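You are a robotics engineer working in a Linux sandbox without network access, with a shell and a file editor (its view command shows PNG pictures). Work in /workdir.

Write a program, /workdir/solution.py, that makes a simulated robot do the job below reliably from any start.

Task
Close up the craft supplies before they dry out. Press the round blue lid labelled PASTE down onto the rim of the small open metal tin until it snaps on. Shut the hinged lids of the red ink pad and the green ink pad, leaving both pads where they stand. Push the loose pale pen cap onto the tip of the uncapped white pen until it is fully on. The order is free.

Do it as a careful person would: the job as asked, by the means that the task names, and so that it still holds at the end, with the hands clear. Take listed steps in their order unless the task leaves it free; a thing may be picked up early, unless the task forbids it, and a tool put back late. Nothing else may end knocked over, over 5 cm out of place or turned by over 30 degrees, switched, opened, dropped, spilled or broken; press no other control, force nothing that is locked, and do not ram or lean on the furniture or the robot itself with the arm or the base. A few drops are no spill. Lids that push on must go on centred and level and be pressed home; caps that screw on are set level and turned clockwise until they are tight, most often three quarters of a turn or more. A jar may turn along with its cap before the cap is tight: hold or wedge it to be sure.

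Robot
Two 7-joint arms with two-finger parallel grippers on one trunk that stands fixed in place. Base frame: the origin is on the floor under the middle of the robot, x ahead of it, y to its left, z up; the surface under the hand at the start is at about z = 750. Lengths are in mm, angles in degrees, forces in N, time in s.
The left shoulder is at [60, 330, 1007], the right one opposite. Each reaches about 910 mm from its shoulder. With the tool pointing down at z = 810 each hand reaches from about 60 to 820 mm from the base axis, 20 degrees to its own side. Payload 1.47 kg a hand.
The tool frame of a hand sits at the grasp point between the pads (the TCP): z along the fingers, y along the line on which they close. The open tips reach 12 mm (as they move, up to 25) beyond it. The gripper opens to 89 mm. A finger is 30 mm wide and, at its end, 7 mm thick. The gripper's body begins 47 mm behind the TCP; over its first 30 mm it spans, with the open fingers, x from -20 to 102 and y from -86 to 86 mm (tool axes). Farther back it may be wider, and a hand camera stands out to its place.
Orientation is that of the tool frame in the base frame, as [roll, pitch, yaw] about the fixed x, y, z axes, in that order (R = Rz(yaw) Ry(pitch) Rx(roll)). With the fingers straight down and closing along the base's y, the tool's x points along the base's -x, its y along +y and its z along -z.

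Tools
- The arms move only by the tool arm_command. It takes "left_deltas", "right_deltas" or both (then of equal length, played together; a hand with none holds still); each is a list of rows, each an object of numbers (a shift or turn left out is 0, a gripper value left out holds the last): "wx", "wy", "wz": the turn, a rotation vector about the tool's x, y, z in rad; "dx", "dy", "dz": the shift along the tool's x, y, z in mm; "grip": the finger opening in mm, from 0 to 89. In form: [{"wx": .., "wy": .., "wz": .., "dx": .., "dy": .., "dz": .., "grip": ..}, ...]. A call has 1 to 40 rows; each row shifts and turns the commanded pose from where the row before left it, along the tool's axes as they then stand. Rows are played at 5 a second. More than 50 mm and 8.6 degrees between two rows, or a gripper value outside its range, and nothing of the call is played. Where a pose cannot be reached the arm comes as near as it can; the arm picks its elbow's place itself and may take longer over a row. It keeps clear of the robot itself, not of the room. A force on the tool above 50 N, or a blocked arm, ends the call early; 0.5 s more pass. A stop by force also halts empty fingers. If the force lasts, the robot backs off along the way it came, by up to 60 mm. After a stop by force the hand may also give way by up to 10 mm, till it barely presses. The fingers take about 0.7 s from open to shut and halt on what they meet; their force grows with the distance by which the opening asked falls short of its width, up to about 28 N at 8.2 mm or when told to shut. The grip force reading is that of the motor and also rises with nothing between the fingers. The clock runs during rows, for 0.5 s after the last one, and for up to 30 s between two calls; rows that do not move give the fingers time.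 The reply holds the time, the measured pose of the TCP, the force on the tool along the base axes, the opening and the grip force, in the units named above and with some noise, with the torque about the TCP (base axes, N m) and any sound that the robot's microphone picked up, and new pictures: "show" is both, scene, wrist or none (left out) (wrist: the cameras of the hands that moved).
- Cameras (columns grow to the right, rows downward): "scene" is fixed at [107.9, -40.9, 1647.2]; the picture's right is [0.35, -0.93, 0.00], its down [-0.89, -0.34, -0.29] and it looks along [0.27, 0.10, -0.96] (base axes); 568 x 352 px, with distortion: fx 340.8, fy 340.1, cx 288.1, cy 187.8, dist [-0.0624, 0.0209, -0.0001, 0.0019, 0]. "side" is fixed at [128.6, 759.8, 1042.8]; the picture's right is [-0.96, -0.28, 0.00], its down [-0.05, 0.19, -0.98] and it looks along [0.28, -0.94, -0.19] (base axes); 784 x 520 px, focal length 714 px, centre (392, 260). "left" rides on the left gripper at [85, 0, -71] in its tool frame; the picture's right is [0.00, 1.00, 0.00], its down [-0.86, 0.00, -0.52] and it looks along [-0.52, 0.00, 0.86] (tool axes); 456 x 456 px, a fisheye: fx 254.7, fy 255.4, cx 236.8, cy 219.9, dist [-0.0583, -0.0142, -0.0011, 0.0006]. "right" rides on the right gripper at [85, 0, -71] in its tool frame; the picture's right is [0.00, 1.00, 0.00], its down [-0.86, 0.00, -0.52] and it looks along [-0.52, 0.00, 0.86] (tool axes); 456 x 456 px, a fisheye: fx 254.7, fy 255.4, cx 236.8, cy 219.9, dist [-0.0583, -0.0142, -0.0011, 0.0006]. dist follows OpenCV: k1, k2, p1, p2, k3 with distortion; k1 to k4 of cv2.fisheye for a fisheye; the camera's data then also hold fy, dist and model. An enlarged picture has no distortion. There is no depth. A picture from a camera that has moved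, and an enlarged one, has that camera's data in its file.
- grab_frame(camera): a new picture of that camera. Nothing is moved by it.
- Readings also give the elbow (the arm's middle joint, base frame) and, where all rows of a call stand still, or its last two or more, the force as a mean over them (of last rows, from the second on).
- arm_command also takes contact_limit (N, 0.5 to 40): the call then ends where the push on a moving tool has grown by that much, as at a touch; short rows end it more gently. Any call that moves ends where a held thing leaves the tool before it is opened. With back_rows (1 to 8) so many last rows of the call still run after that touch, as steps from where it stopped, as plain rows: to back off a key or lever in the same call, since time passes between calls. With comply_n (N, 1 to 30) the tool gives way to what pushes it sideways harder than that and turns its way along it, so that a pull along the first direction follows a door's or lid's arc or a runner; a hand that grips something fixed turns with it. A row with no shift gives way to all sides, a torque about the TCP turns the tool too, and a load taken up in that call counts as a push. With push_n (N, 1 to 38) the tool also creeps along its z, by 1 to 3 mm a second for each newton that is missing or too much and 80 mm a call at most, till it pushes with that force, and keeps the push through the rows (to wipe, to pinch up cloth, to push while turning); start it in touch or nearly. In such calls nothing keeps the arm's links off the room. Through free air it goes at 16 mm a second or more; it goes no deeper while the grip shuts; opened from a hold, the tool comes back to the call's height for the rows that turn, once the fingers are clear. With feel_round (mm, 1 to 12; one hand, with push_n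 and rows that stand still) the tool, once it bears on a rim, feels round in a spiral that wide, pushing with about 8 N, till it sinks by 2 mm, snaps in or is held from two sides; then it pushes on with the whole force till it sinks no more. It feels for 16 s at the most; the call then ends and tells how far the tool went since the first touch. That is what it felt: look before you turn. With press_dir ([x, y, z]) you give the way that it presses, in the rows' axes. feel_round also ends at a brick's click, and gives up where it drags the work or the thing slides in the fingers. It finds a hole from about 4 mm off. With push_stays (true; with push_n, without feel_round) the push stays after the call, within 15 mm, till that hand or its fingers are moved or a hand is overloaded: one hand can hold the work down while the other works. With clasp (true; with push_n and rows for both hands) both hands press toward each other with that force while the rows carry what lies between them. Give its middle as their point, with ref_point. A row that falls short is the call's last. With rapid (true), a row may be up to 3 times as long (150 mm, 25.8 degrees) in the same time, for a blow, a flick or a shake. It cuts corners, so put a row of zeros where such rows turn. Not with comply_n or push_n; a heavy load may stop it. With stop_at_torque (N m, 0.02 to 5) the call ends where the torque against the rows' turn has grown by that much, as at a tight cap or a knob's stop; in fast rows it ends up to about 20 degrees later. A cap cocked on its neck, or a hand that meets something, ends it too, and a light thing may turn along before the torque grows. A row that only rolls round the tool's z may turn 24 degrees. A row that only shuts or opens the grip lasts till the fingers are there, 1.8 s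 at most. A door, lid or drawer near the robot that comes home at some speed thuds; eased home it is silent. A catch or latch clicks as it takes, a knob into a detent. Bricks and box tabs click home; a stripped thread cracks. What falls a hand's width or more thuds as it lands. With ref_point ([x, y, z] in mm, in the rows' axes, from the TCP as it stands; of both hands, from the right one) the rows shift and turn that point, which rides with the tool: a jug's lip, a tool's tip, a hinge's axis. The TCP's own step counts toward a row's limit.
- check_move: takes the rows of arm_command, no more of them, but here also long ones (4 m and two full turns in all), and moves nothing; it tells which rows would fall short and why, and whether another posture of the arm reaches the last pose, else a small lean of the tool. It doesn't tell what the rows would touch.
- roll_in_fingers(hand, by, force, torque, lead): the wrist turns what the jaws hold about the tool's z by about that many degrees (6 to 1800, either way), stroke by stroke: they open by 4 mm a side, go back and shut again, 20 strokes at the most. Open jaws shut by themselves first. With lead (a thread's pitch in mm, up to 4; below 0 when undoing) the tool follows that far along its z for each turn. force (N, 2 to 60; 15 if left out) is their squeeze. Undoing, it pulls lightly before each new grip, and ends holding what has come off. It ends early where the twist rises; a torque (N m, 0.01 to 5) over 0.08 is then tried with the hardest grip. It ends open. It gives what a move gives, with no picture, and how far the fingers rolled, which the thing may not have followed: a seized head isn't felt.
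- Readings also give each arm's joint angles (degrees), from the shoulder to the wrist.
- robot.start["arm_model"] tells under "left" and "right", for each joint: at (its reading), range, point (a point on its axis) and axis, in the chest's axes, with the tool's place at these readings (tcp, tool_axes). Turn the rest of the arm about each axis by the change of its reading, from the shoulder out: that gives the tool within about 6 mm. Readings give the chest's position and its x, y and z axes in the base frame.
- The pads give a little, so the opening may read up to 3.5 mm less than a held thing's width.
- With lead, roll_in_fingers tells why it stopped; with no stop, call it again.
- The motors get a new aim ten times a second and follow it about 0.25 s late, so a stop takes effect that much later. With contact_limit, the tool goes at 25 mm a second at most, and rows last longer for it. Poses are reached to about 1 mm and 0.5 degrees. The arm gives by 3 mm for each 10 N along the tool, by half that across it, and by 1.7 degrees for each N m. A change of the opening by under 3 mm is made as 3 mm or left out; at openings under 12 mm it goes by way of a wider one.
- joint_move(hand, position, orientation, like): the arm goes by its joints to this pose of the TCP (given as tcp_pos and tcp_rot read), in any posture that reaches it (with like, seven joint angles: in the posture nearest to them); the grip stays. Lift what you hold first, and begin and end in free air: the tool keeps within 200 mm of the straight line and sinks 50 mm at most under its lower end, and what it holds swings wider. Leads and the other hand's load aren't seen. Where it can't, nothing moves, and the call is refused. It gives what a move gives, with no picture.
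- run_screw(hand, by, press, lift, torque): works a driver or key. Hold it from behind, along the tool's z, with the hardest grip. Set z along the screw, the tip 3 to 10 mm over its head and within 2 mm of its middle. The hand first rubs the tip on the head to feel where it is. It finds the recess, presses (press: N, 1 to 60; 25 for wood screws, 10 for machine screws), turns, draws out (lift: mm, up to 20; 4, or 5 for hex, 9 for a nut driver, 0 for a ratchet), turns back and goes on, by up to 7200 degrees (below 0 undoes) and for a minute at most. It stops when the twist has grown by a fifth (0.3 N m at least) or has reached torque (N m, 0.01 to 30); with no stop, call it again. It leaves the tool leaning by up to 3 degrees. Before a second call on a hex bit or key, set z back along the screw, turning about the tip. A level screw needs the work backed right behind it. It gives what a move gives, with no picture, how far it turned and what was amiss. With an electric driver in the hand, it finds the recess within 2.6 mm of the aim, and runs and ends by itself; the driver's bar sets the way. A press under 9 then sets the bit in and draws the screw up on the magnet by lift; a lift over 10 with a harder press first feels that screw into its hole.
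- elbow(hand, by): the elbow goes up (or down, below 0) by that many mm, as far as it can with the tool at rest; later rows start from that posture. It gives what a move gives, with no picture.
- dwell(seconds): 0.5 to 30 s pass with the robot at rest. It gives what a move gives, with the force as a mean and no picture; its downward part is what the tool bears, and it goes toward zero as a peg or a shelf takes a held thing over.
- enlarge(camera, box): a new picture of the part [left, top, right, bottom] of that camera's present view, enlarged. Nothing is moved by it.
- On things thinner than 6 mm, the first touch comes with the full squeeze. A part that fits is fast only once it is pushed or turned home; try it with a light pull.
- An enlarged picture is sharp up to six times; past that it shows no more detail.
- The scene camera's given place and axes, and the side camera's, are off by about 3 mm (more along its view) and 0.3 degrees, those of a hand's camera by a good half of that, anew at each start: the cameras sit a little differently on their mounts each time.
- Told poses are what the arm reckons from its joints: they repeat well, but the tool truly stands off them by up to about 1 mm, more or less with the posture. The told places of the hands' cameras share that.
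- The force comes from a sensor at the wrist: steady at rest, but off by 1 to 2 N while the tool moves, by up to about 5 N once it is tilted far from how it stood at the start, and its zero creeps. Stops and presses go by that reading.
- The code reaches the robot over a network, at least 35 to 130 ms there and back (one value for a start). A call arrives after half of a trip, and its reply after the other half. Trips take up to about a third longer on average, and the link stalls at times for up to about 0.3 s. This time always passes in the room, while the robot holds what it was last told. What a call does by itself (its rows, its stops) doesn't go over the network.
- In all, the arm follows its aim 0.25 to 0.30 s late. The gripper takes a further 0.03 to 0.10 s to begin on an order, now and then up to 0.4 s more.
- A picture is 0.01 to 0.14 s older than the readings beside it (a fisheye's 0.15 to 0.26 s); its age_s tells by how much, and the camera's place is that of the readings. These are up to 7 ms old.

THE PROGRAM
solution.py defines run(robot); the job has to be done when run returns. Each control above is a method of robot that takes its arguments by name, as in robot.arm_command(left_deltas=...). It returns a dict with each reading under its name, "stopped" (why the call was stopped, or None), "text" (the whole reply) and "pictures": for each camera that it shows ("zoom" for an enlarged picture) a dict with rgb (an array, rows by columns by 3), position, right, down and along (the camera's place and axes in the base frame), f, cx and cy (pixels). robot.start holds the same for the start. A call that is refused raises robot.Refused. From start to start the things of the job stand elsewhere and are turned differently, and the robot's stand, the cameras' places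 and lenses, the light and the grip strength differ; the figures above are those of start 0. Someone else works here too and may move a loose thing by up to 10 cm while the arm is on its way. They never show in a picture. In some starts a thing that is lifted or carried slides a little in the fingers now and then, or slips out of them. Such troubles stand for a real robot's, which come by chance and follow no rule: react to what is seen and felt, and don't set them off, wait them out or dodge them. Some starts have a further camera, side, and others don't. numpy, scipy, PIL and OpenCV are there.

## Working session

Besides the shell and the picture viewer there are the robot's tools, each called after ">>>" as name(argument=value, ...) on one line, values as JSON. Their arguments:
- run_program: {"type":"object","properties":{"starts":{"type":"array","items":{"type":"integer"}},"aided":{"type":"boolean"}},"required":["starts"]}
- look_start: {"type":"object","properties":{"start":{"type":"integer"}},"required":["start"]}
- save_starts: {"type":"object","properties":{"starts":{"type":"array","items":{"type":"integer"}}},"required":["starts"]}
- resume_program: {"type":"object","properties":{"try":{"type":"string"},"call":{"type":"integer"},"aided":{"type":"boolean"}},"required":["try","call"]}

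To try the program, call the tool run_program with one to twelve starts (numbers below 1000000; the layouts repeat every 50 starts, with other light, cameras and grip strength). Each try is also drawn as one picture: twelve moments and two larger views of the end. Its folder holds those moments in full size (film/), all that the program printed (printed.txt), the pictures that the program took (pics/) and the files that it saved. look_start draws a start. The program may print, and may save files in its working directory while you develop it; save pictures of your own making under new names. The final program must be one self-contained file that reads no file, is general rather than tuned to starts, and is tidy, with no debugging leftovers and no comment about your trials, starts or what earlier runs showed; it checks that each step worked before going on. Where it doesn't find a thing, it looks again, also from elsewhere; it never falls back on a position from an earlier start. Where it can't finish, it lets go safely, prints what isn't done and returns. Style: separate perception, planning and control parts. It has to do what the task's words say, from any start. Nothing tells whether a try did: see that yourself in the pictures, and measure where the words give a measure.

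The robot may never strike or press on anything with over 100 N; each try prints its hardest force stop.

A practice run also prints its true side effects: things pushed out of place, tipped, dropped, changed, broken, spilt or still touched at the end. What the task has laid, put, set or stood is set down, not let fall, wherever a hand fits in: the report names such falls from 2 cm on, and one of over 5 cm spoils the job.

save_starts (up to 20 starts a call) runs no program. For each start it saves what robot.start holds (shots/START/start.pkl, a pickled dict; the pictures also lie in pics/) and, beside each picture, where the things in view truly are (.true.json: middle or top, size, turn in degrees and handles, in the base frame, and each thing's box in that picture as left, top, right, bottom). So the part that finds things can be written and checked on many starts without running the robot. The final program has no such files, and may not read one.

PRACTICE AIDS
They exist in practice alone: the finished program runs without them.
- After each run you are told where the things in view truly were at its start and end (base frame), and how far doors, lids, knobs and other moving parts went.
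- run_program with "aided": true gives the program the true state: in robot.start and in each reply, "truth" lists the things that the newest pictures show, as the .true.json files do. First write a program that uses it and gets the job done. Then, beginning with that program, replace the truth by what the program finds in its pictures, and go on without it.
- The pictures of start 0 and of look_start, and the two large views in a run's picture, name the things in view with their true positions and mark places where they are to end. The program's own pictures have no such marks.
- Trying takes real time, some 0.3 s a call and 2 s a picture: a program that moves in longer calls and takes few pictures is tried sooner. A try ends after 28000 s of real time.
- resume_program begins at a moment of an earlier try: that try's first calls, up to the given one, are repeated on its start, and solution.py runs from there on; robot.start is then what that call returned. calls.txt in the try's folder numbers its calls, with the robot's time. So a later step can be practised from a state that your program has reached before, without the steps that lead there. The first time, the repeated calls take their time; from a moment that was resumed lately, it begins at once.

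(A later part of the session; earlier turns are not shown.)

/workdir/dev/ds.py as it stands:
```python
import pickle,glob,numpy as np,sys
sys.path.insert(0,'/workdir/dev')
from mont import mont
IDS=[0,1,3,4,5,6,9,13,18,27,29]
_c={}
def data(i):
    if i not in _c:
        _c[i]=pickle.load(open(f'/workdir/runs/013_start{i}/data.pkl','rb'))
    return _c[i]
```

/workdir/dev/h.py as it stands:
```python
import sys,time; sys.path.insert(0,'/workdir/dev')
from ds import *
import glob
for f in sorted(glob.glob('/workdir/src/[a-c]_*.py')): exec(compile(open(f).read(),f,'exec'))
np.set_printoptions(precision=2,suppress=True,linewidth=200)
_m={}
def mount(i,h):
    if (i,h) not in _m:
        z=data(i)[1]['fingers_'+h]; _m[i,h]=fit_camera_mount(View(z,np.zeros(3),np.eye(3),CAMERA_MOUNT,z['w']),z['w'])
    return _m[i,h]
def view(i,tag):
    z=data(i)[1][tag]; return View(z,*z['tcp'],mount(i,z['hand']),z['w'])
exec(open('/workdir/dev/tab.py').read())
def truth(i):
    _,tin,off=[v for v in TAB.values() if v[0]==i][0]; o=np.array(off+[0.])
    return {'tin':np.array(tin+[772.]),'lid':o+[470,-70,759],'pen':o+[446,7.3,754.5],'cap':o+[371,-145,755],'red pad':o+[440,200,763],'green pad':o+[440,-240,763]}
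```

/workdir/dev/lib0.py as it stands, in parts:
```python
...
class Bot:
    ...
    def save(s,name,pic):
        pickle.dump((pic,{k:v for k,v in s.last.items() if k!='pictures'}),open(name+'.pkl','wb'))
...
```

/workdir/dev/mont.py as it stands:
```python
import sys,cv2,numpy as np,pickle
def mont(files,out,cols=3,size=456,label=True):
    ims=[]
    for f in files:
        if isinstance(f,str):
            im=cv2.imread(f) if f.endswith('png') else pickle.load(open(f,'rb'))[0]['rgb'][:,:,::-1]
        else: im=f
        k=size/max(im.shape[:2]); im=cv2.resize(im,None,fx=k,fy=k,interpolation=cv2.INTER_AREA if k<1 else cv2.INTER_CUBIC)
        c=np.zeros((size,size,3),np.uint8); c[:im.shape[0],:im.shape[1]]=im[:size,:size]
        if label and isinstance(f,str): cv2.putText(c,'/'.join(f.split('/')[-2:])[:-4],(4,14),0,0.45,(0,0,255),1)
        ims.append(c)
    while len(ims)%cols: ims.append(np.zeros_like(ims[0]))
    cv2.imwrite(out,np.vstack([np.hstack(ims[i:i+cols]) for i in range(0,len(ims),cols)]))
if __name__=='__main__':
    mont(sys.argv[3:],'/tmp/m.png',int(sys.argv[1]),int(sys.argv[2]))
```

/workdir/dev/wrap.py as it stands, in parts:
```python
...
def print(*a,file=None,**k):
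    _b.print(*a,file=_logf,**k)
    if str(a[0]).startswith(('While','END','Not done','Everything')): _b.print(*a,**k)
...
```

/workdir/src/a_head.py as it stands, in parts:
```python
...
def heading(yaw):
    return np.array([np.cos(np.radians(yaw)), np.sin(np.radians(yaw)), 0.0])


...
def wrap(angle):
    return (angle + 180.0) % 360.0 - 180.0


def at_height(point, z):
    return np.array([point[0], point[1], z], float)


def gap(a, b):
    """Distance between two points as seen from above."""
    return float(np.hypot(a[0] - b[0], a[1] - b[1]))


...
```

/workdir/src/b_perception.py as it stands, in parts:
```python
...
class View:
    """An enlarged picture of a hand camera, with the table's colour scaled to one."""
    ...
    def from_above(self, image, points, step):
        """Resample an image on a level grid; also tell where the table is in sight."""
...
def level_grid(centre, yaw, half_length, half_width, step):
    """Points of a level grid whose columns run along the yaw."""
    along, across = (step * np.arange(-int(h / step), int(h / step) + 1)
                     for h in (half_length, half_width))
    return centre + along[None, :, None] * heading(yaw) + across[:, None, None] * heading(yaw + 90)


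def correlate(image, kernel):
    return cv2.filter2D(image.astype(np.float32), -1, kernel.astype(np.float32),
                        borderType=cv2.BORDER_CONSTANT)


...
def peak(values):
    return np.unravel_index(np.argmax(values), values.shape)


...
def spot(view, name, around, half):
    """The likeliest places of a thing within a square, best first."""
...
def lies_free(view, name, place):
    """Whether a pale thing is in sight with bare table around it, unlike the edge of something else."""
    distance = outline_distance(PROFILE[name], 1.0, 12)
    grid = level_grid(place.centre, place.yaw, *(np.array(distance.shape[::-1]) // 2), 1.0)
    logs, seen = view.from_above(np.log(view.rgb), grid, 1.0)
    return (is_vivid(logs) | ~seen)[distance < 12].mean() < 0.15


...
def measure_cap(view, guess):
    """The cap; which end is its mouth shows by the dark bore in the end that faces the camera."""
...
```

>>> run_program(starts=[69,67,23,24,28,29], aided=true)

```text
start 69: the program ran to its end; ended at 349 s after 203 calls; force stops 0; side effects: none; picture: runs/028_start69/film.png
truly, at the start (base frame, mm): paste tin middle [612.0, 25.0, 761.0], turned 45.0 degrees; lid of the red ink pad middle [479.0, 200.0, 789.0], turned to 95.0 degrees (shut 0.0, open 125.0); lid of the green ink pad middle [478.0, -240.0, 789.0], turned to 95.0 degrees (shut 0.0, open 125.0); white pen middle [446.0, 7.0, 754.0], turned -102.0 degrees; red ink pad middle [440.0, 200.0, 756.0], turned -90.0 degrees; green ink pad middle [440.0, -240.0, 756.0], turned -90.0 degrees; leaf sticker middle [630.0, 201.0, 771.0], its own corners [[623.0, 214.0, 771.0], [623.0, 197.0, 770.0], [637.0, 187.0, 771.0], [636.0, 204.0, 771.0]], 100% lying open; paste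 tin lid middle [470.0, -70.0, 754.0], turned -90.0 degrees; white pen cap middle [371.0, -145.0, 755.0], turned -180.0 degrees; pink flower sticker middle [649.0, 175.0, 771.0], its own corners [[641.0, 188.0, 771.0], [637.0, 168.0, 770.0], [657.0, 163.0, 771.0], [660.0, 183.0, 771.0]], 100% lying open; orange flower sticker middle [627.0, 244.0, 771.0], its own corners [[614.0, 252.0, 771.0], [612.0, 239.0, 771.0], [638.0, 235.0, 771.0], [636.0, 254.0, 771.0]], 100% lying open; amber flower sticker middle [658.0, 217.0, 771.0], its own corners [[648.0, 229.0, 771.0], [646.0, 208.0, 771.0], [672.0, 211.0, 772.0], [669.0, 226.0, 772.0]], 100% lying open; leaf sticker middle [688.0, 190.0, 772.0], its own corners [[682.0, 199.0, 772.0], [681.0, 176.0, 771.0], [693.0, 182.0, 772.0], [694.0, 203.0, 772.0]], 100% lying open; olive sprig sticker middle [663.0, 259.0, 772.0], its own corners [[655.0, 273.0, 772.0], [653.0, 244.0, 772.0], [670.0, 248.0, 772.0], [674.0, 273.0, 772.0]], 100% lying open; green elastic of the sticker book middle [691.0, 152.0, 755.0], its own corners [[665.0, 142.0, 751.0], [669.0, 130.0, 751.0], [684.0, 138.0, 752.0], [728.0, 183.0, 759.0]], 61% lying open; flower sticker book middle [684.0, 234.0, 761.0], turned -59.0 degrees
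truly, at the end (base frame, mm): paste tin middle [612.0, 25.0, 761.0], turned 45.0 degrees; lid of the red ink pad middle [479.0, 200.0, 789.0], turned to 95.0 degrees (shut 0.0, open 125.0); lid of the green ink pad middle [478.0, -240.0, 789.0], turned to 95.0 degrees (shut 0.0, open 125.0); white pen middle [446.0, 7.0, 754.0], turned -102.0 degrees; white pen cap middle [370.0, -149.0, 755.0], turned 138.0 degrees; green ink pad middle [440.0, -240.0, 756.0], turned -90.0 degrees; paste tin lid middle [470.0, -70.0, 754.0], turned -90.0 degrees; scrap of backing paper middle [585.0, -285.0, 751.0], its own corners [[565.0, -269.0, 752.0], [573.0, -308.0, 752.0], [605.0, -301.0, 751.0], [596.0, -262.0, 751.0]], 100% lying open; buy gifts sticker middle [617.0, -213.0, 753.0], its own corners [[616.0, -200.0, 753.0], [605.0, -229.0, 753.0], [618.0, -225.0, 753.0], [630.0, -196.0, 753.0]], 100% lying open; red ink pad middle [440.0, 200.0, 756.0], turned -90.0 degrees; bake cookies sticker middle [654.0, -189.0, 753.0], its own corners [[654.0, -174.0, 753.0], [640.0, -209.0, 753.0], [654.0, -203.0, 753.0], [668.0, -168.0, 753.0]], 100% lying open; scrap of backing paper middle [610.0, -330.0, 751.0], its own corners [[594.0, -305.0, 752.0], [581.0, -323.0, 752.0], [626.0, -355.0, 753.0], [639.0, -337.0, 753.0]], 100% lying open; robin sticker middle [665.0, -241.0, 753.0], its own corners [[653.0, -231.0, 753.0], [654.0, -258.0, 753.0], [674.0, -255.0, 753.0], [675.0, -227.0, 753.0]], 100% lying open; sticker palette board middle [674.0, -221.0, 751.0], turned -117.0 degrees; holly sticker middle [686.0, -200.0, 753.0], its own corners [[677.0, -193.0, 753.0], [681.0, -217.0, 753.0], [690.0, -215.0, 753.0], [696.0, -187.0, 753.0]], 100% lying open; cover of the dark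 sticker book middle [659.0, 397.0, 760.0], turned to -0.0 degrees (shut 0.0, open 183.0)
truly, parts that move: lid of the red ink pad turns from 0 (shut) to 125 (open) degrees: 95 at the start, 95 to 95 on the way, 95 at the end; lid of the green ink pad turns from 0 (shut) to 125 (open) degrees: 95 at the start, 95 to 95 on the way, 95 at the end; cover of the dark sticker book turns from 0 (shut) to 183 (open) degrees: -0 at the start, -0 to -0 on the way, -0 at the end
END 0.0:11.6/-0 WRONG180 NONE0 0.0:11.6/-0 0.0:11.6/-0 old1.3:9.7/2 0.0:11.6/-0 WRONG0 0.0:11.6/-0 WRONG180 WRONG0 -0.1:11.6/0 old0.7:9.7/4
END real 400s calls 203

start 67: the program ran to its end; ended at 330 s after 200 calls; force stops 0; side effects: none; picture: runs/028_start67/film.png
truly, at the start (base frame, mm): paste tin middle [393.0, 82.0, 761.0], turned -170.0 degrees; lid of the red ink pad middle [429.0, 200.0, 789.0], turned to 95.0 degrees (shut 0.0, open 125.0); lid of the green ink pad middle [428.0, -240.0, 789.0], turned to 95.0 degrees (shut 0.0, open 125.0); white pen middle [396.0, 8.0, 754.0], turned -102.0 degrees; green ink pad middle [390.0, -240.0, 756.0], turned -90.0 degrees; buy gifts sticker middle [567.0, -213.0, 753.0], its own corners [[566.0, -200.0, 753.0], [555.0, -229.0, 753.0], [568.0, -225.0, 753.0], [580.0, -196.0, 753.0]], 100% lying open; scrap of backing paper middle [535.0, -285.0, 751.0], its own corners [[515.0, -269.0, 752.0], [523.0, -308.0, 752.0], [555.0, -301.0, 751.0], [546.0, -262.0, 751.0]], 100% lying open; bake cookies sticker middle [604.0, -189.0, 753.0], its own corners [[604.0, -174.0, 753.0], [590.0, -209.0, 753.0], [604.0, -203.0, 753.0], [618.0, -168.0, 753.0]], 100% lying open; paste tin lid middle [420.0, -70.0, 754.0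], turned -90.0 degrees; robin sticker middle [615.0, -241.0, 753.0], its own corners [[603.0, -231.0, 753.0], [604.0, -258.0, 753.0], [624.0, -255.0, 753.0], [625.0, -227.0, 753.0]], 100% lying open; scrap of backing paper middle [560.0, -330.0, 751.0], its own corners [[544.0, -305.0, 752.0], [531.0, -323.0, 752.0], [576.0, -355.0, 753.0], [589.0, -337.0, 753.0]], 100% lying open; sticker palette board middle [624.0, -221.0, 751.0], turned -117.0 degrees; white pen cap middle [321.0, -145.0, 755.0], turned -180.0 degrees; red ink pad middle [390.0, 200.0, 756.0], turned -90.0 degrees; holly sticker middle [636.0, -200.0, 753.0], its own corners [[627.0, -193.0, 753.0], [631.0, -216.0, 753.0], [640.0, -215.0, 753.0], [646.0, -187.0, 753.0]], 100% lying open; fir tree sticker middle [653.0, -261.0, 753.0], its own corners [[640.0, -247.0, 753.0], [639.0, -266.0, 753.0], [666.0, -273.0, 753.0], [666.0, -256.0, 753.0]], 100% lying open
truly, at the end (base frame, mm): paste tin middle [393.0, 82.0, 761.0], turned -170.0 degrees; lid of the red ink pad middle [429.0, 200.0, 789.0], turned to 95.0 degrees (shut 0.0, open 125.0); lid of the green ink pad middle [428.0, -240.0, 789.0], turned to 95.0 degrees (shut 0.0, open 125.0); white pen middle [396.0, 8.0, 754.0], turned -102.0 degrees; white pen cap middle [320.0, -151.0, 755.0], turned 96.0 degrees; green ink pad middle [390.0, -240.0, 756.0], turned -90.0 degrees; paste tin lid middle [420.0, -70.0, 754.0], turned -90.0 degrees; scrap of backing paper middle [535.0, -285.0, 751.0], its own corners [[515.0, -269.0, 752.0], [523.0, -308.0, 752.0], [555.0, -301.0, 751.0], [546.0, -262.0, 751.0]], 100% lying open; buy gifts sticker middle [567.0, -213.0, 753.0], its own corners [[566.0, -200.0, 753.0], [555.0, -229.0, 753.0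], [568.0, -225.0, 753.0], [580.0, -196.0, 753.0]], 100% lying open; scrap of backing paper middle [560.0, -330.0, 751.0], its own corners [[544.0, -305.0, 752.0], [531.0, -323.0, 752.0], [576.0, -355.0, 753.0], [589.0, -337.0, 753.0]], 100% lying open; bake cookies sticker middle [604.0, -189.0, 753.0], its own corners [[604.0, -174.0, 753.0], [590.0, -209.0, 753.0], [604.0, -203.0, 753.0], [618.0, -168.0, 753.0]], 100% lying open; robin sticker middle [615.0, -241.0, 753.0], its own corners [[603.0, -231.0, 753.0], [604.0, -258.0, 753.0], [624.0, -255.0, 753.0], [625.0, -227.0, 753.0]], 100% lying open; sticker palette board middle [624.0, -221.0, 751.0], turned -117.0 degrees; holly sticker middle [636.0, -200.0, 753.0], its own corners [[627.0, -193.0, 753.0], [631.0, -216.0, 753.0], [640.0, -215.0, 753.0], [646.0, -187.0, 753.0]], 100% lying open; red ink pad middle [390.0, 200.0, 756.0], turned -90.0 degrees; fir tree sticker middle [653.0, -261.0, 753.0], its own corners [[640.0, -247.0, 753.0], [639.0, -266.0, 753.0], [666.0, -273.0, 753.0], [666.0, -256.0, 753.0]], 100% lying open
truly, parts that move: lid of the red ink pad turns from 0 (shut) to 125 (open) degrees: 95 at the start, 95 to 95 on the way, 95 at the end; lid of the green ink pad turns from 0 (shut) to 125 (open) degrees: 95 at the start, 95 to 95 on the way, 95 at the end; cover of the dark sticker book turns from 0 (shut) to 183 (open) degrees: -0 at the start, -0 to -0 on the way, -0 at the end
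END 0.0:11.5/0 0.0:11.5/-0 WRONG180 WRONG0 0.0:11.5/-0 WRONG180 NONE0 old1.1:9.7/3 WRONG180 NONE0 0.0:11.5/-0 WRONG180 WRONG0 0.0:11.5/-0 WRONG180 0.0:11.5/-1 WRONG180 old0.6:9.7/2
END real 381s calls 200

start 23: the program ran to its end; ended at 341 s after 203 calls; force stops 0; side effects: none; picture: runs/028_start23/film.png
truly, at the start (base frame, mm): paste tin middle [353.0, 193.0, 761.0], turned -18.0 degrees; lid of the red ink pad middle [479.0, 200.0, 789.0], turned to 95.0 degrees (shut 0.0, open 125.0); lid of the green ink pad middle [478.0, -240.0, 789.0], turned to 95.0 degrees (shut 0.0, open 125.0); white pen middle [446.0, 7.0, 754.0], turned -102.0 degrees; red ink pad middle [440.0, 200.0, 756.0], turned -90.0 degrees; orange flower sticker middle [627.0, 244.0, 771.0], its own corners [[614.0, 252.0, 771.0], [612.0, 239.0, 771.0], [638.0, 235.0, 771.0], [636.0, 254.0, 771.0]], 100% lying open; leaf sticker middle [630.0, 201.0, 771.0], its own corners [[623.0, 214.0, 771.0], [623.0, 197.0, 770.0], [637.0, 187.0, 771.0], [636.0, 204.0, 771.0]], 100% lying open; pink flower sticker middle [649.0, 175.0, 771.0], its own corners [[641.0, 188.0, 771.0], [637.0, 168.0, 770.0], [657.0, 163.0, 771.0], [660.0, 183.0, 771.0]], 100% lying open; amber flower sticker middle [658.0, 217.0, 771.0], its own corners [[648.0, 229.0, 771.0], [646.0, 208.0, 771.0], [672.0, 211.0, 772.0], [669.0, 226.0, 772.0]], 100% lying open; green ink pad middle [440.0, -240.0, 756.0], turned -90.0 degrees; olive sprig sticker middle [663.0, 259.0, 772.0], its own corners [[655.0, 273.0, 772.0], [653.0, 244.0, 772.0], [670.0, 248.0, 772.0], [674.0, 273.0, 772.0]], 100% lying open; leaf sticker middle [688.0, 190.0, 772.0], its own corners [[682.0, 199.0, 772.0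], [681.0, 176.0, 771.0], [693.0, 182.0, 772.0], [694.0, 203.0, 772.0]], 100% lying open; flower sticker book middle [684.0, 234.0, 761.0], turned -59.0 degrees; amber flower sticker middle [690.0, 286.0, 773.0], its own corners [[680.0, 296.0, 773.0], [680.0, 276.0, 772.0], [700.0, 276.0, 773.0], [705.0, 290.0, 773.0]], 100% lying open; scrap of backing paper middle [585.0, -285.0, 751.0], its own corners [[565.0, -269.0, 752.0], [573.0, -308.0, 752.0], [605.0, -301.0, 751.0], [596.0, -262.0, 751.0]], 100% lying open; leaf sticker middle [708.0, 256.0, 773.0], its own corners [[696.0, 265.0, 773.0], [699.0, 253.0, 773.0], [720.0, 246.0, 773.0], [718.0, 260.0, 773.0]], 100% lying open
truly, at the end (base frame, mm): paste tin middle [353.0, 193.0, 761.0], turned -18.0 degrees; lid of the red ink pad middle [479.0, 200.0, 789.0], turned to 95.0 degrees (shut 0.0, open 125.0); lid of the green ink pad middle [478.0, -240.0, 789.0], turned to 95.0 degrees (shut 0.0, open 125.0); white pen middle [446.0, 7.0, 754.0], turned -102.0 degrees; white pen cap middle [373.0, -144.0, 755.0], turned 173.0 degrees; green ink pad middle [440.0, -240.0, 756.0], turned -90.0 degrees; paste tin lid middle [470.0, -70.0, 754.0], turned -90.0 degrees; scrap of backing paper middle [585.0, -285.0, 751.0], its own corners [[565.0, -269.0, 752.0], [573.0, -308.0, 752.0], [605.0, -301.0, 751.0], [596.0, -262.0, 751.0]], 100% lying open; buy gifts sticker middle [617.0, -213.0, 753.0], its own corners [[616.0, -200.0, 753.0], [605.0, -229.0, 753.0], [618.0, -225.0, 753.0], [630.0, -196.0, 753.0]], 100% lying open; red ink pad middle [440.0, 200.0, 756.0], turned -90.0 degrees; bake cookies sticker middle [654.0, -189.0, 753.0], its own corners [[654.0, -174.0, 753.0], [640.0, -209.0, 753.0],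 [654.0, -203.0, 753.0], [668.0, -168.0, 753.0]], 100% lying open; scrap of backing paper middle [610.0, -330.0, 751.0], its own corners [[594.0, -305.0, 752.0], [581.0, -323.0, 752.0], [626.0, -355.0, 753.0], [639.0, -337.0, 753.0]], 100% lying open; robin sticker middle [665.0, -241.0, 753.0], its own corners [[653.0, -231.0, 753.0], [654.0, -258.0, 753.0], [674.0, -255.0, 753.0], [675.0, -227.0, 753.0]], 100% lying open; sticker palette board middle [674.0, -221.0, 751.0], turned -117.0 degrees; holly sticker middle [686.0, -200.0, 753.0], its own corners [[677.0, -193.0, 753.0], [681.0, -217.0, 753.0], [690.0, -215.0, 753.0], [696.0, -187.0, 753.0]], 100% lying open; cover of the dark sticker book middle [659.0, 397.0, 760.0], turned to -0.0 degrees (shut 0.0, open 183.0)
truly, parts that move: lid of the red ink pad turns from 0 (shut) to 125 (open) degrees: 95 at the start, 95 to 95 on the way, 95 at the end; lid of the green ink pad turns from 0 (shut) to 125 (open) degrees: 95 at the start, 95 to 95 on the way, 95 at the end; cover of the dark sticker book turns from 0 (shut) to 183 (open) degrees: -0 at the start, -0 to -0 on the way, -0 at the end
END 0.0:11.5/-0 0.0:11.5/-0 WRONG180 NONE0 0.0:11.5/-0 old1.0:9.6/3 WRONG180 NONE0 0.0:11.5/-0 0.0:11.5/-0 0.0:11.5/-0 WRONG180 NONE0 old0.6:9.6/2
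END real 392s calls 203

start 24: the program ran to its end; ended at 322 s after 202 calls; force stops 0; side effects: none; picture: runs/028_start24/film.png
truly, at the start (base frame, mm): paste tin middle [638.0, -17.0, 761.0], turned -133.0 degrees; lid of the red ink pad middle [529.0, 250.0, 789.0], turned to 95.0 degrees (shut 0.0, open 125.0); lid of the green ink pad middle [528.0, -190.0, 789.0], turned to 95.0 degrees (shut 0.0, open 125.0); white pen middle [496.0, 57.0, 754.0], turned -102.0 degrees; red ink pad middle [490.0, 250.0, 756.0], turned -90.0 degrees; green ink pad middle [490.0, -190.0, 756.0], turned -90.0 degrees; white pen cap middle [421.0, -95.0, 755.0], turned -180.0 degrees; paste tin lid middle [520.0, -20.0, 754.0], turned -90.0 degrees; leaf sticker middle [680.0, 251.0, 771.0], its own corners [[673.0, 264.0, 771.0], [673.0, 247.0, 770.0], [687.0, 237.0, 771.0], [686.0, 254.0, 771.0]], 100% lying open; scrap of backing paper middle [635.0, -235.0, 751.0], its own corners [[615.0, -219.0, 752.0], [623.0, -258.0, 752.0], [655.0, -251.0, 751.0], [646.0, -212.0, 751.0]], 100% lying open; pink flower sticker middle [699.0, 225.0, 771.0], its own corners [[691.0, 238.0, 771.0], [687.0, 218.0, 770.0], [707.0, 213.0, 771.0], [710.0, 233.0, 771.0]], 100% lying open; orange flower sticker middle [677.0, 294.0, 771.0], its own corners [[664.0, 302.0, 771.0], [662.0, 289.0, 771.0], [688.0, 285.0, 771.0], [686.0, 304.0, 771.0]], 100% lying open; buy gifts sticker middle [667.0, -163.0, 753.0], its own corners [[666.0, -150.0, 753.0], [655.0, -180.0, 753.0], [668.0, -175.0, 753.0], [680.0, -146.0, 753.0]], 100% lying open; amber flower sticker middle [708.0, 267.0, 771.0], its own corners [[698.0, 279.0, 771.0], [696.0, 258.0, 771.0], [722.0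, 261.0, 772.0], [719.0, 276.0, 772.0]], 100% lying open; scrap of backing paper middle [660.0, -280.0, 751.0], its own corners [[644.0, -255.0, 752.0], [631.0, -273.0, 752.0], [676.0, -305.0, 753.0], [689.0, -287.0, 753.0]], 100% lying open; leaf sticker middle [738.0, 240.0, 772.0], its own corners [[732.0, 249.0, 772.0], [731.0, 226.0, 771.0], [743.0, 232.0, 772.0], [744.0, 253.0, 772.0]], 100% lying open
truly, at the end (base frame, mm): paste tin middle [638.0, -17.0, 761.0], turned -133.0 degrees; lid of the red ink pad middle [529.0, 250.0, 789.0], turned to 95.0 degrees (shut 0.0, open 125.0); lid of the green ink pad middle [528.0, -190.0, 789.0], turned to 95.0 degrees (shut 0.0, open 125.0); white pen middle [496.0, 57.0, 754.0], turned -102.0 degrees; white pen cap middle [416.0, -96.0, 755.0], turned -84.0 degrees; green ink pad middle [490.0, -190.0, 756.0], turned -90.0 degrees; paste tin lid middle [520.0, -20.0, 754.0], turned -90.0 degrees; buy gifts sticker middle [667.0, -163.0, 753.0], its own corners [[666.0, -150.0, 753.0], [655.0, -180.0, 753.0], [668.0, -175.0, 753.0], [680.0, -146.0, 753.0]], 100% lying open; scrap of backing paper middle [635.0, -235.0, 751.0], its own corners [[615.0, -219.0, 752.0], [623.0, -258.0, 752.0], [655.0, -251.0, 751.0], [646.0, -212.0, 751.0]], 100% lying open; red ink pad middle [490.0, 250.0, 756.0], turned -90.0 degrees; bake cookies sticker middle [704.0, -139.0, 753.0], its own corners [[704.0, -124.0, 753.0], [690.0, -159.0, 753.0], [704.0, -153.0, 753.0], [718.0, -118.0, 753.0]], 100% lying open; scrap of backing paper middle [660.0, -280.0, 751.0], its own corners [[644.0, -255.0, 752.0], [631.0, -273.0, 752.0], [676.0, -305.0, 753.0], [689.0, -287.0, 753.0]], 100% lying open; robin sticker middle [715.0,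 -191.0, 753.0], its own corners [[703.0, -181.0, 753.0], [704.0, -208.0, 753.0], [724.0, -205.0, 753.0], [725.0, -178.0, 753.0]], 100% lying open; sticker palette board middle [724.0, -171.0, 751.0], turned -117.0 degrees; holly sticker middle [736.0, -150.0, 753.0], its own corners [[727.0, -143.0, 753.0], [731.0, -167.0, 753.0], [740.0, -165.0, 753.0], [746.0, -137.0, 753.0]], 100% lying open; fir tree sticker middle [753.0, -211.0, 753.0], its own corners [[740.0, -197.0, 753.0], [739.0, -216.0, 753.0], [766.0, -223.0, 753.0], [766.0, -206.0, 753.0]], 100% lying open
truly, parts that move: lid of the red ink pad turns from 0 (shut) to 125 (open) degrees: 95 at the start, 95 to 95 on the way, 95 at the end; lid of the green ink pad turns from 0 (shut) to 125 (open) degrees: 95 at the start, 95 to 95 on the way, 95 at the end; cover of the dark sticker book turns from 0 (shut) to 183 (open) degrees: -0 at the start, -0 to -0 on the way, -0 at the end
END 0.0:11.7/-0 WRONG0 0.0:11.7/-0 WRONG0 0.0:11.7/-1 old1.0:9.8/2 0.0:11.7/-0 NONE180 0.0:11.7/-0 0.0:11.7/-1 WRONG180 WRONG0 old0.8:9.8/0
END real 367s calls 202

start 28: the program ran to its end; ended at 329 s after 203 calls; force stops 0; side effects: none; picture: runs/028_start28/film.png
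truly, at the start (base frame, mm): paste tin middle [647.0, -82.0, 761.0], turned 2.0 degrees; lid of the red ink pad middle [529.0, 200.0, 789.0], turned to 95.0 degrees (shut 0.0, open 125.0); lid of the green ink pad middle [528.0, -240.0, 789.0], turned to 95.0 degrees (shut 0.0, open 125.0); white pen middle [496.0, 7.0, 754.0], turned -102.0 degrees; green ink pad middle [490.0, -240.0, 756.0], turned -90.0 degrees; white pen cap middle [421.0, -145.0, 755.0], turned -180.0 degrees; red ink pad middle [490.0, 200.0, 756.0], turned -90.0 degrees; scrap of backing paper middle [635.0, -285.0, 751.0], its own corners [[615.0, -269.0, 752.0], [623.0, -308.0, 752.0], [655.0, -301.0, 751.0], [646.0, -262.0, 751.0]], 100% lying open; paste tin lid middle [520.0, -70.0, 754.0], turned -90.0 degrees; scrap of backing paper middle [660.0, -330.0, 751.0], its own corners [[644.0, -305.0, 752.0], [631.0, -323.0, 752.0], [676.0, -355.0, 753.0], [689.0, -337.0, 753.0]], 100% lying open; buy gifts sticker middle [667.0, -213.0, 753.0], its own corners [[666.0, -200.0, 753.0], [655.0, -230.0, 753.0], [668.0, -225.0, 753.0], [680.0, -196.0, 753.0]], 100% lying open; leaf sticker middle [680.0, 201.0, 771.0], its own corners [[673.0, 214.0, 771.0], [673.0, 197.0, 770.0], [687.0, 187.0, 771.0], [686.0, 204.0, 771.0]], 100% lying open; pink flower sticker middle [699.0, 175.0, 771.0], its own corners [[691.0, 188.0, 771.0], [687.0, 168.0, 770.0], [707.0, 163.0, 771.0], [710.0, 183.0, 771.0]], 100% lying open; robin sticker middle [715.0, -241.0, 753.0], its own corners [[703.0, -231.0, 753.0], [704.0, -258.0, 753.0], [724.0, -255.0, 753.0], [725.0, -228.0, 753.0]], 100% lying open; bake cookies sticker middle [704.0, -189.0, 753.0], its own corners [[704.0, -174.0, 753.0], [690.0,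 -209.0, 753.0], [704.0, -203.0, 753.0], [718.0, -168.0, 753.0]], 100% lying open; orange flower sticker middle [677.0, 244.0, 771.0], its own corners [[664.0, 252.0, 771.0], [662.0, 239.0, 771.0], [688.0, 235.0, 771.0], [686.0, 254.0, 771.0]], 100% lying open
truly, at the end (base frame, mm): paste tin middle [647.0, -82.0, 761.0], turned 2.0 degrees; lid of the red ink pad middle [529.0, 200.0, 789.0], turned to 95.0 degrees (shut 0.0, open 125.0); lid of the green ink pad middle [528.0, -240.0, 789.0], turned to 95.0 degrees (shut 0.0, open 125.0); white pen middle [496.0, 7.0, 754.0], turned -102.0 degrees; white pen cap middle [422.0, -146.0, 755.0], turned 153.0 degrees; green ink pad middle [490.0, -240.0, 756.0], turned -90.0 degrees; paste tin lid middle [520.0, -70.0, 754.0], turned -90.0 degrees; scrap of backing paper middle [635.0, -285.0, 751.0], its own corners [[615.0, -269.0, 752.0], [623.0, -308.0, 752.0], [655.0, -301.0, 751.0], [646.0, -262.0, 751.0]], 100% lying open; buy gifts sticker middle [667.0, -213.0, 753.0], its own corners [[666.0, -200.0, 753.0], [655.0, -230.0, 753.0], [668.0, -225.0, 753.0], [680.0, -196.0, 753.0]], 100% lying open; bake cookies sticker middle [704.0, -189.0, 753.0], its own corners [[704.0, -174.0, 753.0], [690.0, -209.0, 753.0], [704.0, -203.0, 753.0], [718.0, -168.0, 753.0]], 100% lying open; red ink pad middle [490.0, 200.0, 756.0], turned -90.0 degrees; scrap of backing paper middle [660.0, -330.0, 751.0], its own corners [[644.0, -305.0, 752.0], [631.0, -323.0, 752.0], [676.0, -355.0, 753.0], [689.0, -337.0, 753.0]], 100% lying open; robin sticker middle [715.0, -241.0, 753.0], its own corners [[703.0, -231.0, 753.0], [704.0, -258.0, 753.0], [724.0, -255.0, 753.0], [725.0, -228.0, 753.0]], 100% lying open; sticker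 palette board middle [724.0, -221.0, 751.0], turned -117.0 degrees; holly sticker middle [736.0, -200.0, 753.0], its own corners [[727.0, -193.0, 753.0], [731.0, -217.0, 753.0], [740.0, -215.0, 753.0], [746.0, -187.0, 753.0]], 100% lying open; fir tree sticker middle [753.0, -261.0, 753.0], its own corners [[740.0, -247.0, 753.0], [739.0, -266.0, 753.0], [766.0, -273.0, 753.0], [766.0, -256.0, 753.0]], 100% lying open
truly, parts that move: lid of the red ink pad turns from 0 (shut) to 125 (open) degrees: 95 at the start, 95 to 95 on the way, 95 at the end; lid of the green ink pad turns from 0 (shut) to 125 (open) degrees: 95 at the start, 95 to 95 on the way, 95 at the end; cover of the dark sticker book turns from 0 (shut) to 183 (open) degrees: -0 at the start, -0 to -0 on the way, -0 at the end
END 0.0:11.7/-0 WRONG180 NONE0 -0.1:11.7/-0 0.0:11.7/0 old1.0:9.8/2 0.0:11.7/-0 NONE180 0.0:11.7/-0 0.0:11.7/-0 old1.1:9.8/2
END real 387s calls 203

start 29: the program ran to its end; ended at 335 s after 205 calls; force stops 0; side effects: none; picture: runs/028_start29/film.png
truly, at the start (base frame, mm): paste tin middle [472.0, 53.0, 761.0], turned -12.0 degrees; lid of the red ink pad middle [479.0, 150.0, 789.0], turned to 95.0 degrees (shut 0.0, open 125.0); lid of the green ink pad middle [478.0, -290.0, 789.0], turned to 95.0 degrees (shut 0.0, open 125.0); white pen middle [446.0, -43.0, 754.0], turned -102.0 degrees; red ink pad middle [440.0, 150.0, 756.0], turned -90.0 degrees; leaf sticker middle [630.0, 151.0, 771.0], its own corners [[623.0, 164.0, 771.0], [623.0, 147.0, 770.0], [637.0, 137.0, 771.0], [636.0, 154.0, 771.0]], 100% lying open; pink flower sticker middle [649.0, 125.0, 771.0], its own corners [[641.0, 138.0, 771.0], [637.0, 118.0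, 770.0], [657.0, 113.0, 771.0], [660.0, 133.0, 771.0]], 100% lying open; orange flower sticker middle [627.0, 194.0, 771.0], its own corners [[614.0, 202.0, 771.0], [612.0, 189.0, 771.0], [638.0, 185.0, 771.0], [636.0, 204.0, 771.0]], 100% lying open; paste tin lid middle [470.0, -120.0, 754.0], turned -90.0 degrees; white pen cap middle [371.0, -195.0, 755.0], turned -180.0 degrees; amber flower sticker middle [658.0, 167.0, 771.0], its own corners [[648.0, 179.0, 771.0], [646.0, 158.0, 771.0], [672.0, 161.0, 772.0], [669.0, 176.0, 772.0]], 100% lying open; green ink pad middle [440.0, -290.0, 756.0], turned -90.0 degrees; leaf sticker middle [688.0, 140.0, 772.0], its own corners [[682.0, 149.0, 772.0], [681.0, 126.0, 771.0], [693.0, 132.0, 772.0], [694.0, 153.0, 772.0]], 100% lying open; olive sprig sticker middle [663.0, 209.0, 772.0], its own corners [[655.0, 223.0, 772.0], [653.0, 194.0, 772.0], [670.0, 198.0, 772.0], [674.0, 223.0, 772.0]], 100% lying open; green elastic of the sticker book middle [691.0, 102.0, 755.0], its own corners [[665.0, 92.0, 751.0], [669.0, 80.0, 751.0], [684.0, 88.0, 752.0], [728.0, 133.0, 759.0]], 61% lying open; flower sticker book middle [684.0, 184.0, 761.0], turned -59.0 degrees
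truly, at the end (base frame, mm): paste tin middle [472.0, 53.0, 761.0], turned -12.0 degrees; lid of the red ink pad middle [479.0, 150.0, 789.0], turned to 95.0 degrees (shut 0.0, open 125.0); lid of the green ink pad middle [478.0, -290.0, 789.0], turned to 95.0 degrees (shut 0.0, open 125.0); white pen middle [446.0, -43.0, 754.0], turned -102.0 degrees; white pen cap middle [374.0, -196.0, 755.0], turned -144.0 degrees; green ink pad middle [440.0, -290.0, 756.0], turned -90.0 degrees; paste tin lid middle [470.0, -120.0, 754.0], turned -90.0 degrees; scrap of backing paper middle [585.0, -335.0, 751.0], its own corners [[565.0, -319.0, 752.0], [573.0, -358.0, 752.0], [605.0, -351.0, 751.0], [596.0, -312.0, 751.0]], 100% lying open; buy gifts sticker middle [617.0, -263.0, 753.0], its own corners [[616.0, -250.0, 753.0], [605.0, -279.0, 753.0], [618.0, -275.0, 753.0], [630.0, -246.0, 753.0]], 100% lying open; bake cookies sticker middle [654.0, -239.0, 753.0], its own corners [[654.0, -224.0, 753.0], [640.0, -259.0, 753.0], [654.0, -253.0, 753.0], [668.0, -218.0, 753.0]], 100% lying open; scrap of backing paper middle [610.0, -380.0, 751.0], its own corners [[594.0, -355.0, 752.0], [581.0, -373.0, 752.0], [626.0, -405.0, 753.0], [638.0, -387.0, 753.0]], 100% lying open; robin sticker middle [665.0, -291.0, 753.0], its own corners [[653.0, -281.0, 753.0], [654.0, -308.0, 753.0], [674.0, -305.0, 753.0], [675.0, -277.0, 753.0]], 100% lying open; sticker palette board middle [674.0, -271.0, 751.0], turned -117.0 degrees; holly sticker middle [686.0, -250.0, 753.0], its own corners [[677.0, -243.0, 753.0], [681.0, -267.0, 753.0], [690.0, -265.0, 753.0], [696.0, -237.0, 753.0]], 100% lying open; red ink pad middle [440.0, 150.0, 756.0], turned -90.0 degrees; cover of the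 dark sticker book middle [659.0, 347.0, 760.0], turned to -0.0 degrees (shut 0.0, open 183.0)
truly, parts that move: lid of the red ink pad turns from 0 (shut) to 125 (open) degrees: 95 at the start, 95 to 95 on the way, 95 at the end; lid of the green ink pad turns from 0 (shut) to 125 (open) degrees: 95 at the start, 95 to 95 on the way, 95 at the end; cover of the dark sticker book turns from 0 (shut) to 183 (open) degrees: -0 at the start, -0 to -0 on the way, -0 at the end
END 0.0:11.5/-0 0.1:11.5/-0 0.0:11.5/-0 NONE180 NONE0 old0.8:9.6/3 0.0:11.5/-0 WRONG180 0.0:11.5/-0 0.0:11.5/-0 WRONG180 old0.8:11.5/1
END real 390s calls 205
```

```bash
cd /workdir && cat > dev/capviews.py <<'EOF'
import re,pickle,glob,os
def cap_views(pattern='runs/028_start*'):
    out=[]
    for d in sorted(glob.glob('/workdir/'+pattern)):
        L=open(d+'/log.txt').read().split('\n')
        for i,l in enumerate(L):
            m=re.match(r'\s+CAPVIEW (v\d+) \[(.*)\] ([-\d.]+) (\d+)',l)
            if m:
                t=re.search(r'T\[(.*)\] y([-\d.]+)',L[i-1]); T=np.array(eval('['+t.group(1)+']')); ty=float(t.group(2))+90
                yaw=float(m.group(3)); ty=wrap(ty+180*(abs(wrap(ty-yaw))>90))
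                out.append((d+'/'+m.group(1)+'.pkl',at_height(T,755),ty,int(m.group(4))))
    return out
def load(f): return View(*pickle.load(open(f,'rb')))
EOF
cat > /tmp/a.py <<'EOF'
exec(open('/workdir/dev/h.py').read()); exec(open('/workdir/dev/capviews.py').read())
from mont import mont
bad=[]
for f,T,ty,flip in cap_views():
    v=load(f); g=spot(v,'cap',T,45)
    if not g: print(f[-18:],flip,'nospot'); bad.append(f); continue
    p=measure_cap(v,g[0]); fr=p and lies_free(v,'cap',p)
    if not p or not fr or abs(wrap(p.yaw-ty))>5 or gap(p.centre,T)>3:
        print(f[-18:],flip,'spot %.2f d%.0f'%(g[0].score,gap(g[0].centre,T)),p and 's%.2f dy%.0f d%.1f'%(p.score,wrap(p.yaw-ty),gap(p.centre,T)),fr); bad.append(f)
mont(bad[:24],'/tmp/m.png',6,250)
EOF
python3 /tmp/a.py
```

```text
8_start23/v069.pkl 180 spot 0.46 d2 s0.56 dy179 d2.2 True
8_start23/v073.pkl 0 spot 0.38 d3 None None
8_start23/v115.pkl 180 spot 0.50 d2 s0.64 dy-180 d1.7 True
8_start23/v119.pkl 0 spot 0.42 d2 None None
8_start23/v187.pkl 180 spot 0.51 d2 s0.62 dy179 d1.9 True
8_start23/v191.pkl 0 spot 0.41 d2 None None
8_start24/v021.pkl 180 spot 0.57 d2 s0.71 dy0 d3.9 True
8_start24/v049.pkl 0 spot 0.51 d2 s0.66 dy-179 d1.3 True
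8_start24/v072.pkl 0 spot 0.52 d2 s0.66 dy-180 d1.4 True
8_start24/v114.pkl 180 spot 0.55 d2 s0.70 dy0 d4.3 True
8_start24/v138.pkl 180 spot 0.45 d2 None None
8_start24/v186.pkl 180 spot 0.50 d3 s0.73 dy179 d1.6 True
8_start24/v190.pkl 0 spot 0.49 d2 s0.63 dy-180 d1.7 True
8_start28/v045.pkl 180 spot 0.51 d2 s0.59 dy-180 d1.8 True
8_start28/v049.pkl 0 spot 0.42 d0 None None
8_start28/v187.pkl 180 spot 0.50 d2 s0.67 dy-180 d5.4 True
8_start29/v045.pkl 180 spot 0.51 d2 s0.64 dy0 d4.0 True
8_start29/v069.pkl 180 spot 0.52 d2 s0.67 dy0 d6.1 True
8_start29/v093.pkl 180 spot 0.43 d2 None None
8_start29/v097.pkl 0 spot 0.37 d2 None None
8_start29/v139.pkl 180 spot 0.51 d2 s0.67 dy-180 d7.6 True
8_start29/v187.pkl 180 spot 0.50 d2 s0.64 dy179 d8.4 True
8_start67/v069.pkl 180 spot 0.41 d2 s0.63 dy-180 d1.2 True
8_start67/v073.pkl 0 spot 0.38 d2 s0.57 dy-180 d0.9 True
8_start67/v093.pkl 180 spot 0.46 d2 s0.53 dy-180 d1.5 True
8_start67/v097.pkl 0 spot 0.38 d2 None None
8_start67/v114.pkl 180 spot 0.45 d2 s0.53 dy-180 d1.4 True
8_start67/v118.pkl 0 spot 0.38 d0 None None
8_start67/v138.pkl 180 spot 0.50 d2 s0.71 dy-180 d1.7 True
8_start67/v142.pkl 0 spot 0.43 d0 s0.67 dy179 d1.1 True
8_start67/v162.pkl 180 spot 0.47 d3 s0.65 dy-180 d7.5 True
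8_start69/v045.pkl 180 spot 0.49 d2 s0.56 dy-180 d2.1 True
8_start69/v049.pkl 0 spot 0.40 d2 None None
8_start69/v139.pkl 180 spot 0.49 d2 s0.64 dy-180 d2.1 True
8_start69/v143.pkl 0 spot 0.44 d2 s0.53 dy-179 d1.7 True
8_start69/v163.pkl 180 spot 0.44 d2 s0.67 dy-180 d2.3 True
8_start69/v167.pkl 0 spot 0.42 d0 s0.71 dy-180 d0.7 True
8_start69/v187.pkl 180 spot 0.48 d3 s0.65 dy0 d6.9 True
```

View /tmp/m.png

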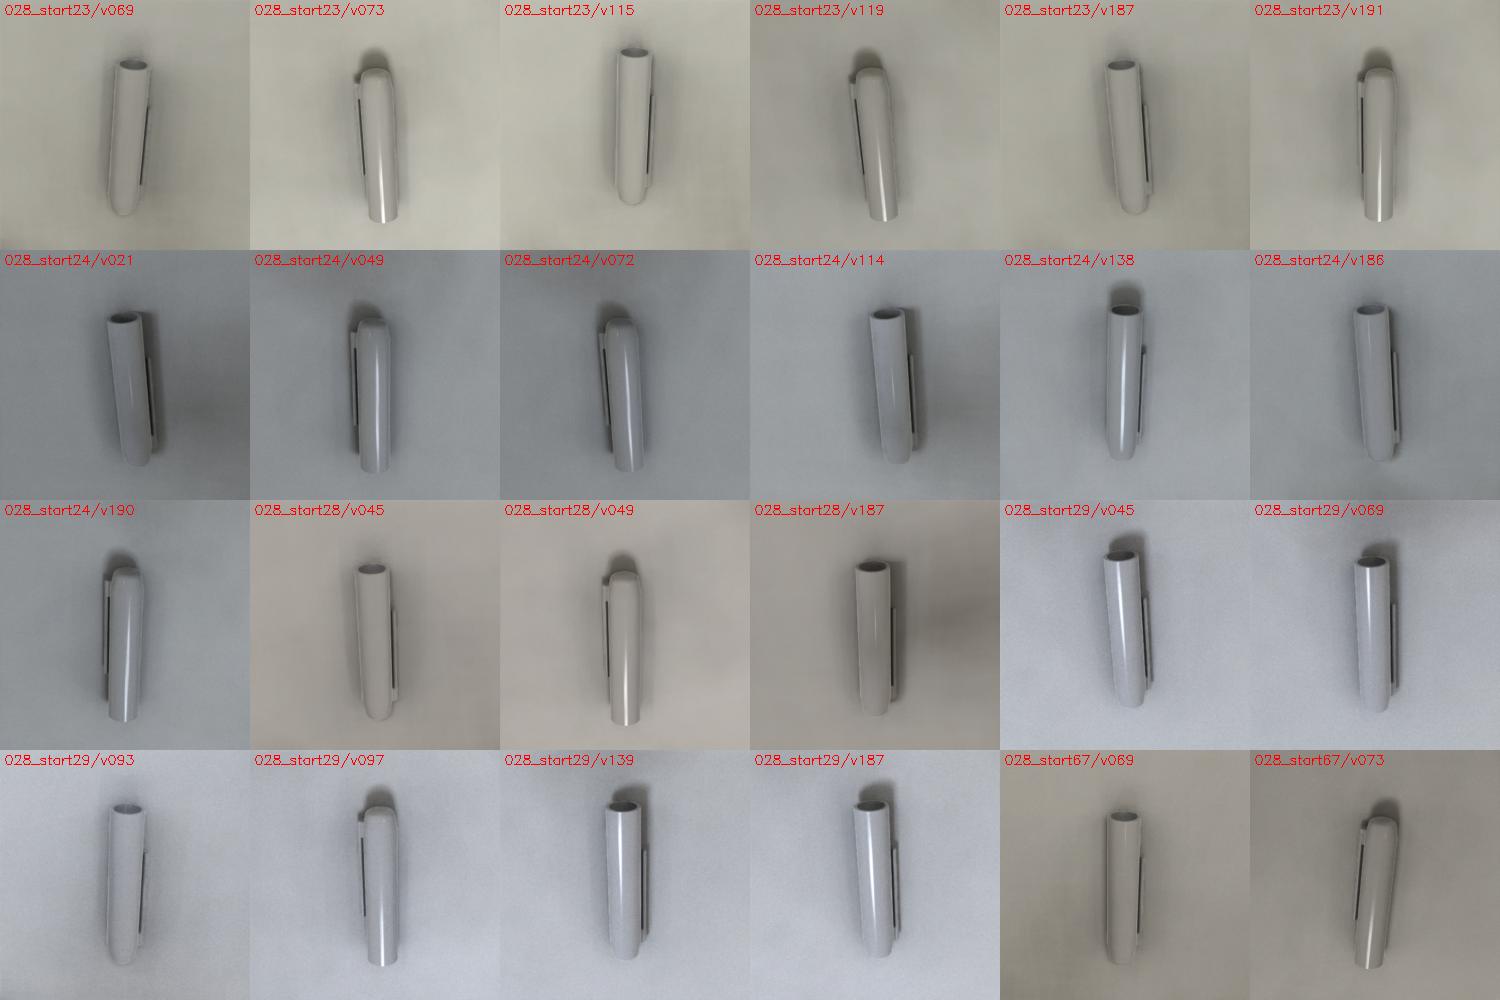

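```bash
cd /workdir && cat > /tmp/a.py <<'EOF'
exec(open('/workdir/dev/h.py').read()); exec(open('/workdir/dev/capviews.py').read())
step=0.125; acc={0:[],180:[]}; ims=[]
for f,T,ty,flip in cap_views():
    v=load(f)
    # align on the dark line
    best=None
    for dy in np.arange(-3,3.1,0.5):
        g=level_grid(T,ty+dy,36,14,0.25); im=v.from_above(np.log(v.grey),g,0.25)[0]
        r=cv2.GaussianBlur(im,(0,0),1); ridge=(np.minimum(np.roll(r,5,0),np.roll(r,-5,0))-r).clip(0,0.3)
        k=np.r_[-np.ones(12),np.ones(100),-np.ones(12)][None]/100
        s=correlate(ridge,k); p=peak(s)
        if best is None or s[p]>best[0]: best=(s[p],g[p],ty+dy)
    s,c,yaw=best; side=np.sign((c-T)@heading(yaw+90))
    g=level_grid(c,yaw,36,14,step); im=v.from_above(np.log(v.grey),g,step)[0]
    if side<0: im=im[::-1]
    acc[flip].append(im); ims.append((s,(c-T)@heading(yaw),abs((c-T)@heading(yaw+90)),flip))
a=np.array(ims); print(a[:,0].min(),np.median(a[:,0]))
for fl in (0,180): print(fl,a[a[:,3]==fl,1:3].mean(0),a[a[:,3]==fl,1:3].std(0))
rows=[]
for fl in (0,180):
    A=np.array(acc[fl]); m=A.mean(0); G=np.array([np.hypot(*np.gradient(cv2.GaussianBlur(x,(0,0),1.5),step)) for x in A]); gm=np.median(G,0)
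    rows.append(np.hstack([(np.exp(m)*190).clip(0,255),(gm*900).clip(0,255)]))
out=cv2.cvtColor(np.vstack(rows).astype(np.uint8),cv2.COLOR_GRAY2BGR); out=cv2.resize(out,None,fx=1.3,fy=1.3)
for x in range(-30,31,10):
    for o in (0,577): cv2.putText(out,str(x),(int((o+288+x/step)*1.3)-4,12),0,0.4,(0,0,255),1); cv2.line(out,(int((o+288+x/step)*1.3),15),(int((o+288+x/step)*1.3),30),(0,0,255))
cv2.imwrite('/tmp/m.png',out)
np.save('/tmp/acc.npy',np.array([np.mean(acc[0],0),np.mean(acc[180],0)]))
m=np.mean(acc[0],0); print('across',m[:,250:330].mean(1)[::2][8:75].round(2))
print('line',m[112,::4][30:112].round(2))
EOF
python3 /tmp/a.py
```

```text
0.2788172960281372 0.28588150441646576
0 [-3.64  4.43] [0.65 0.49]
180 [-1.53  4.48] [2.21 0.52]
across [-0.25 -0.26 -0.28 -0.3  -0.33 -0.36 -0.37 -0.27 -0.18 -0.21 -0.21 -0.2  -0.19 -0.17 -0.15 -0.14 -0.13 -0.13 -0.13 -0.12 -0.1  -0.08 -0.07 -0.08 -0.09 -0.11 -0.11 -0.12 -0.12 -0.12 -0.12 -0.14 -0.15
 -0.15 -0.16 -0.16 -0.17 -0.17 -0.18 -0.2  -0.21 -0.23 -0.26 -0.29 -0.32 -0.33 -0.34 -0.78 -1.33 -1.14 -0.68 -0.41 -0.35 -0.39 -0.51 -0.51 -0.45 -0.4  -0.37 -0.34 -0.32 -0.31 -0.29 -0.27 -0.25 -0.23
 -0.21]
line [-0.41 -0.47 -0.54 -0.6  -0.65 -0.64 -0.55 -0.37 -0.31 -0.31 -0.32 -0.32 -0.33 -0.34 -0.35 -0.38 -0.49 -0.85 -0.98 -1.   -1.03 -1.05 -1.08 -1.11 -1.13 -1.15 -1.17 -1.19 -1.22 -1.25 -1.27 -1.27 -1.29
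 -1.29 -1.31 -1.32 -1.33 -1.35 -1.37 -1.36 -1.37 -1.38 -1.36 -1.38 -1.38 -1.35 -1.33 -1.32 -1.31 -1.29 -1.26 -1.23 -1.18 -1.13 -1.09 -1.04 -1.   -0.95 -0.91 -0.86 -0.81 -0.75 -0.72 -0.66 -0.62 -0.6
 -0.55 -0.49 -0.44 -0.36 -0.34 -0.33 -0.32 -0.3  -0.3  -0.3  -0.3  -0.28 -0.28 -0.27 -0.28 -0.28]
```

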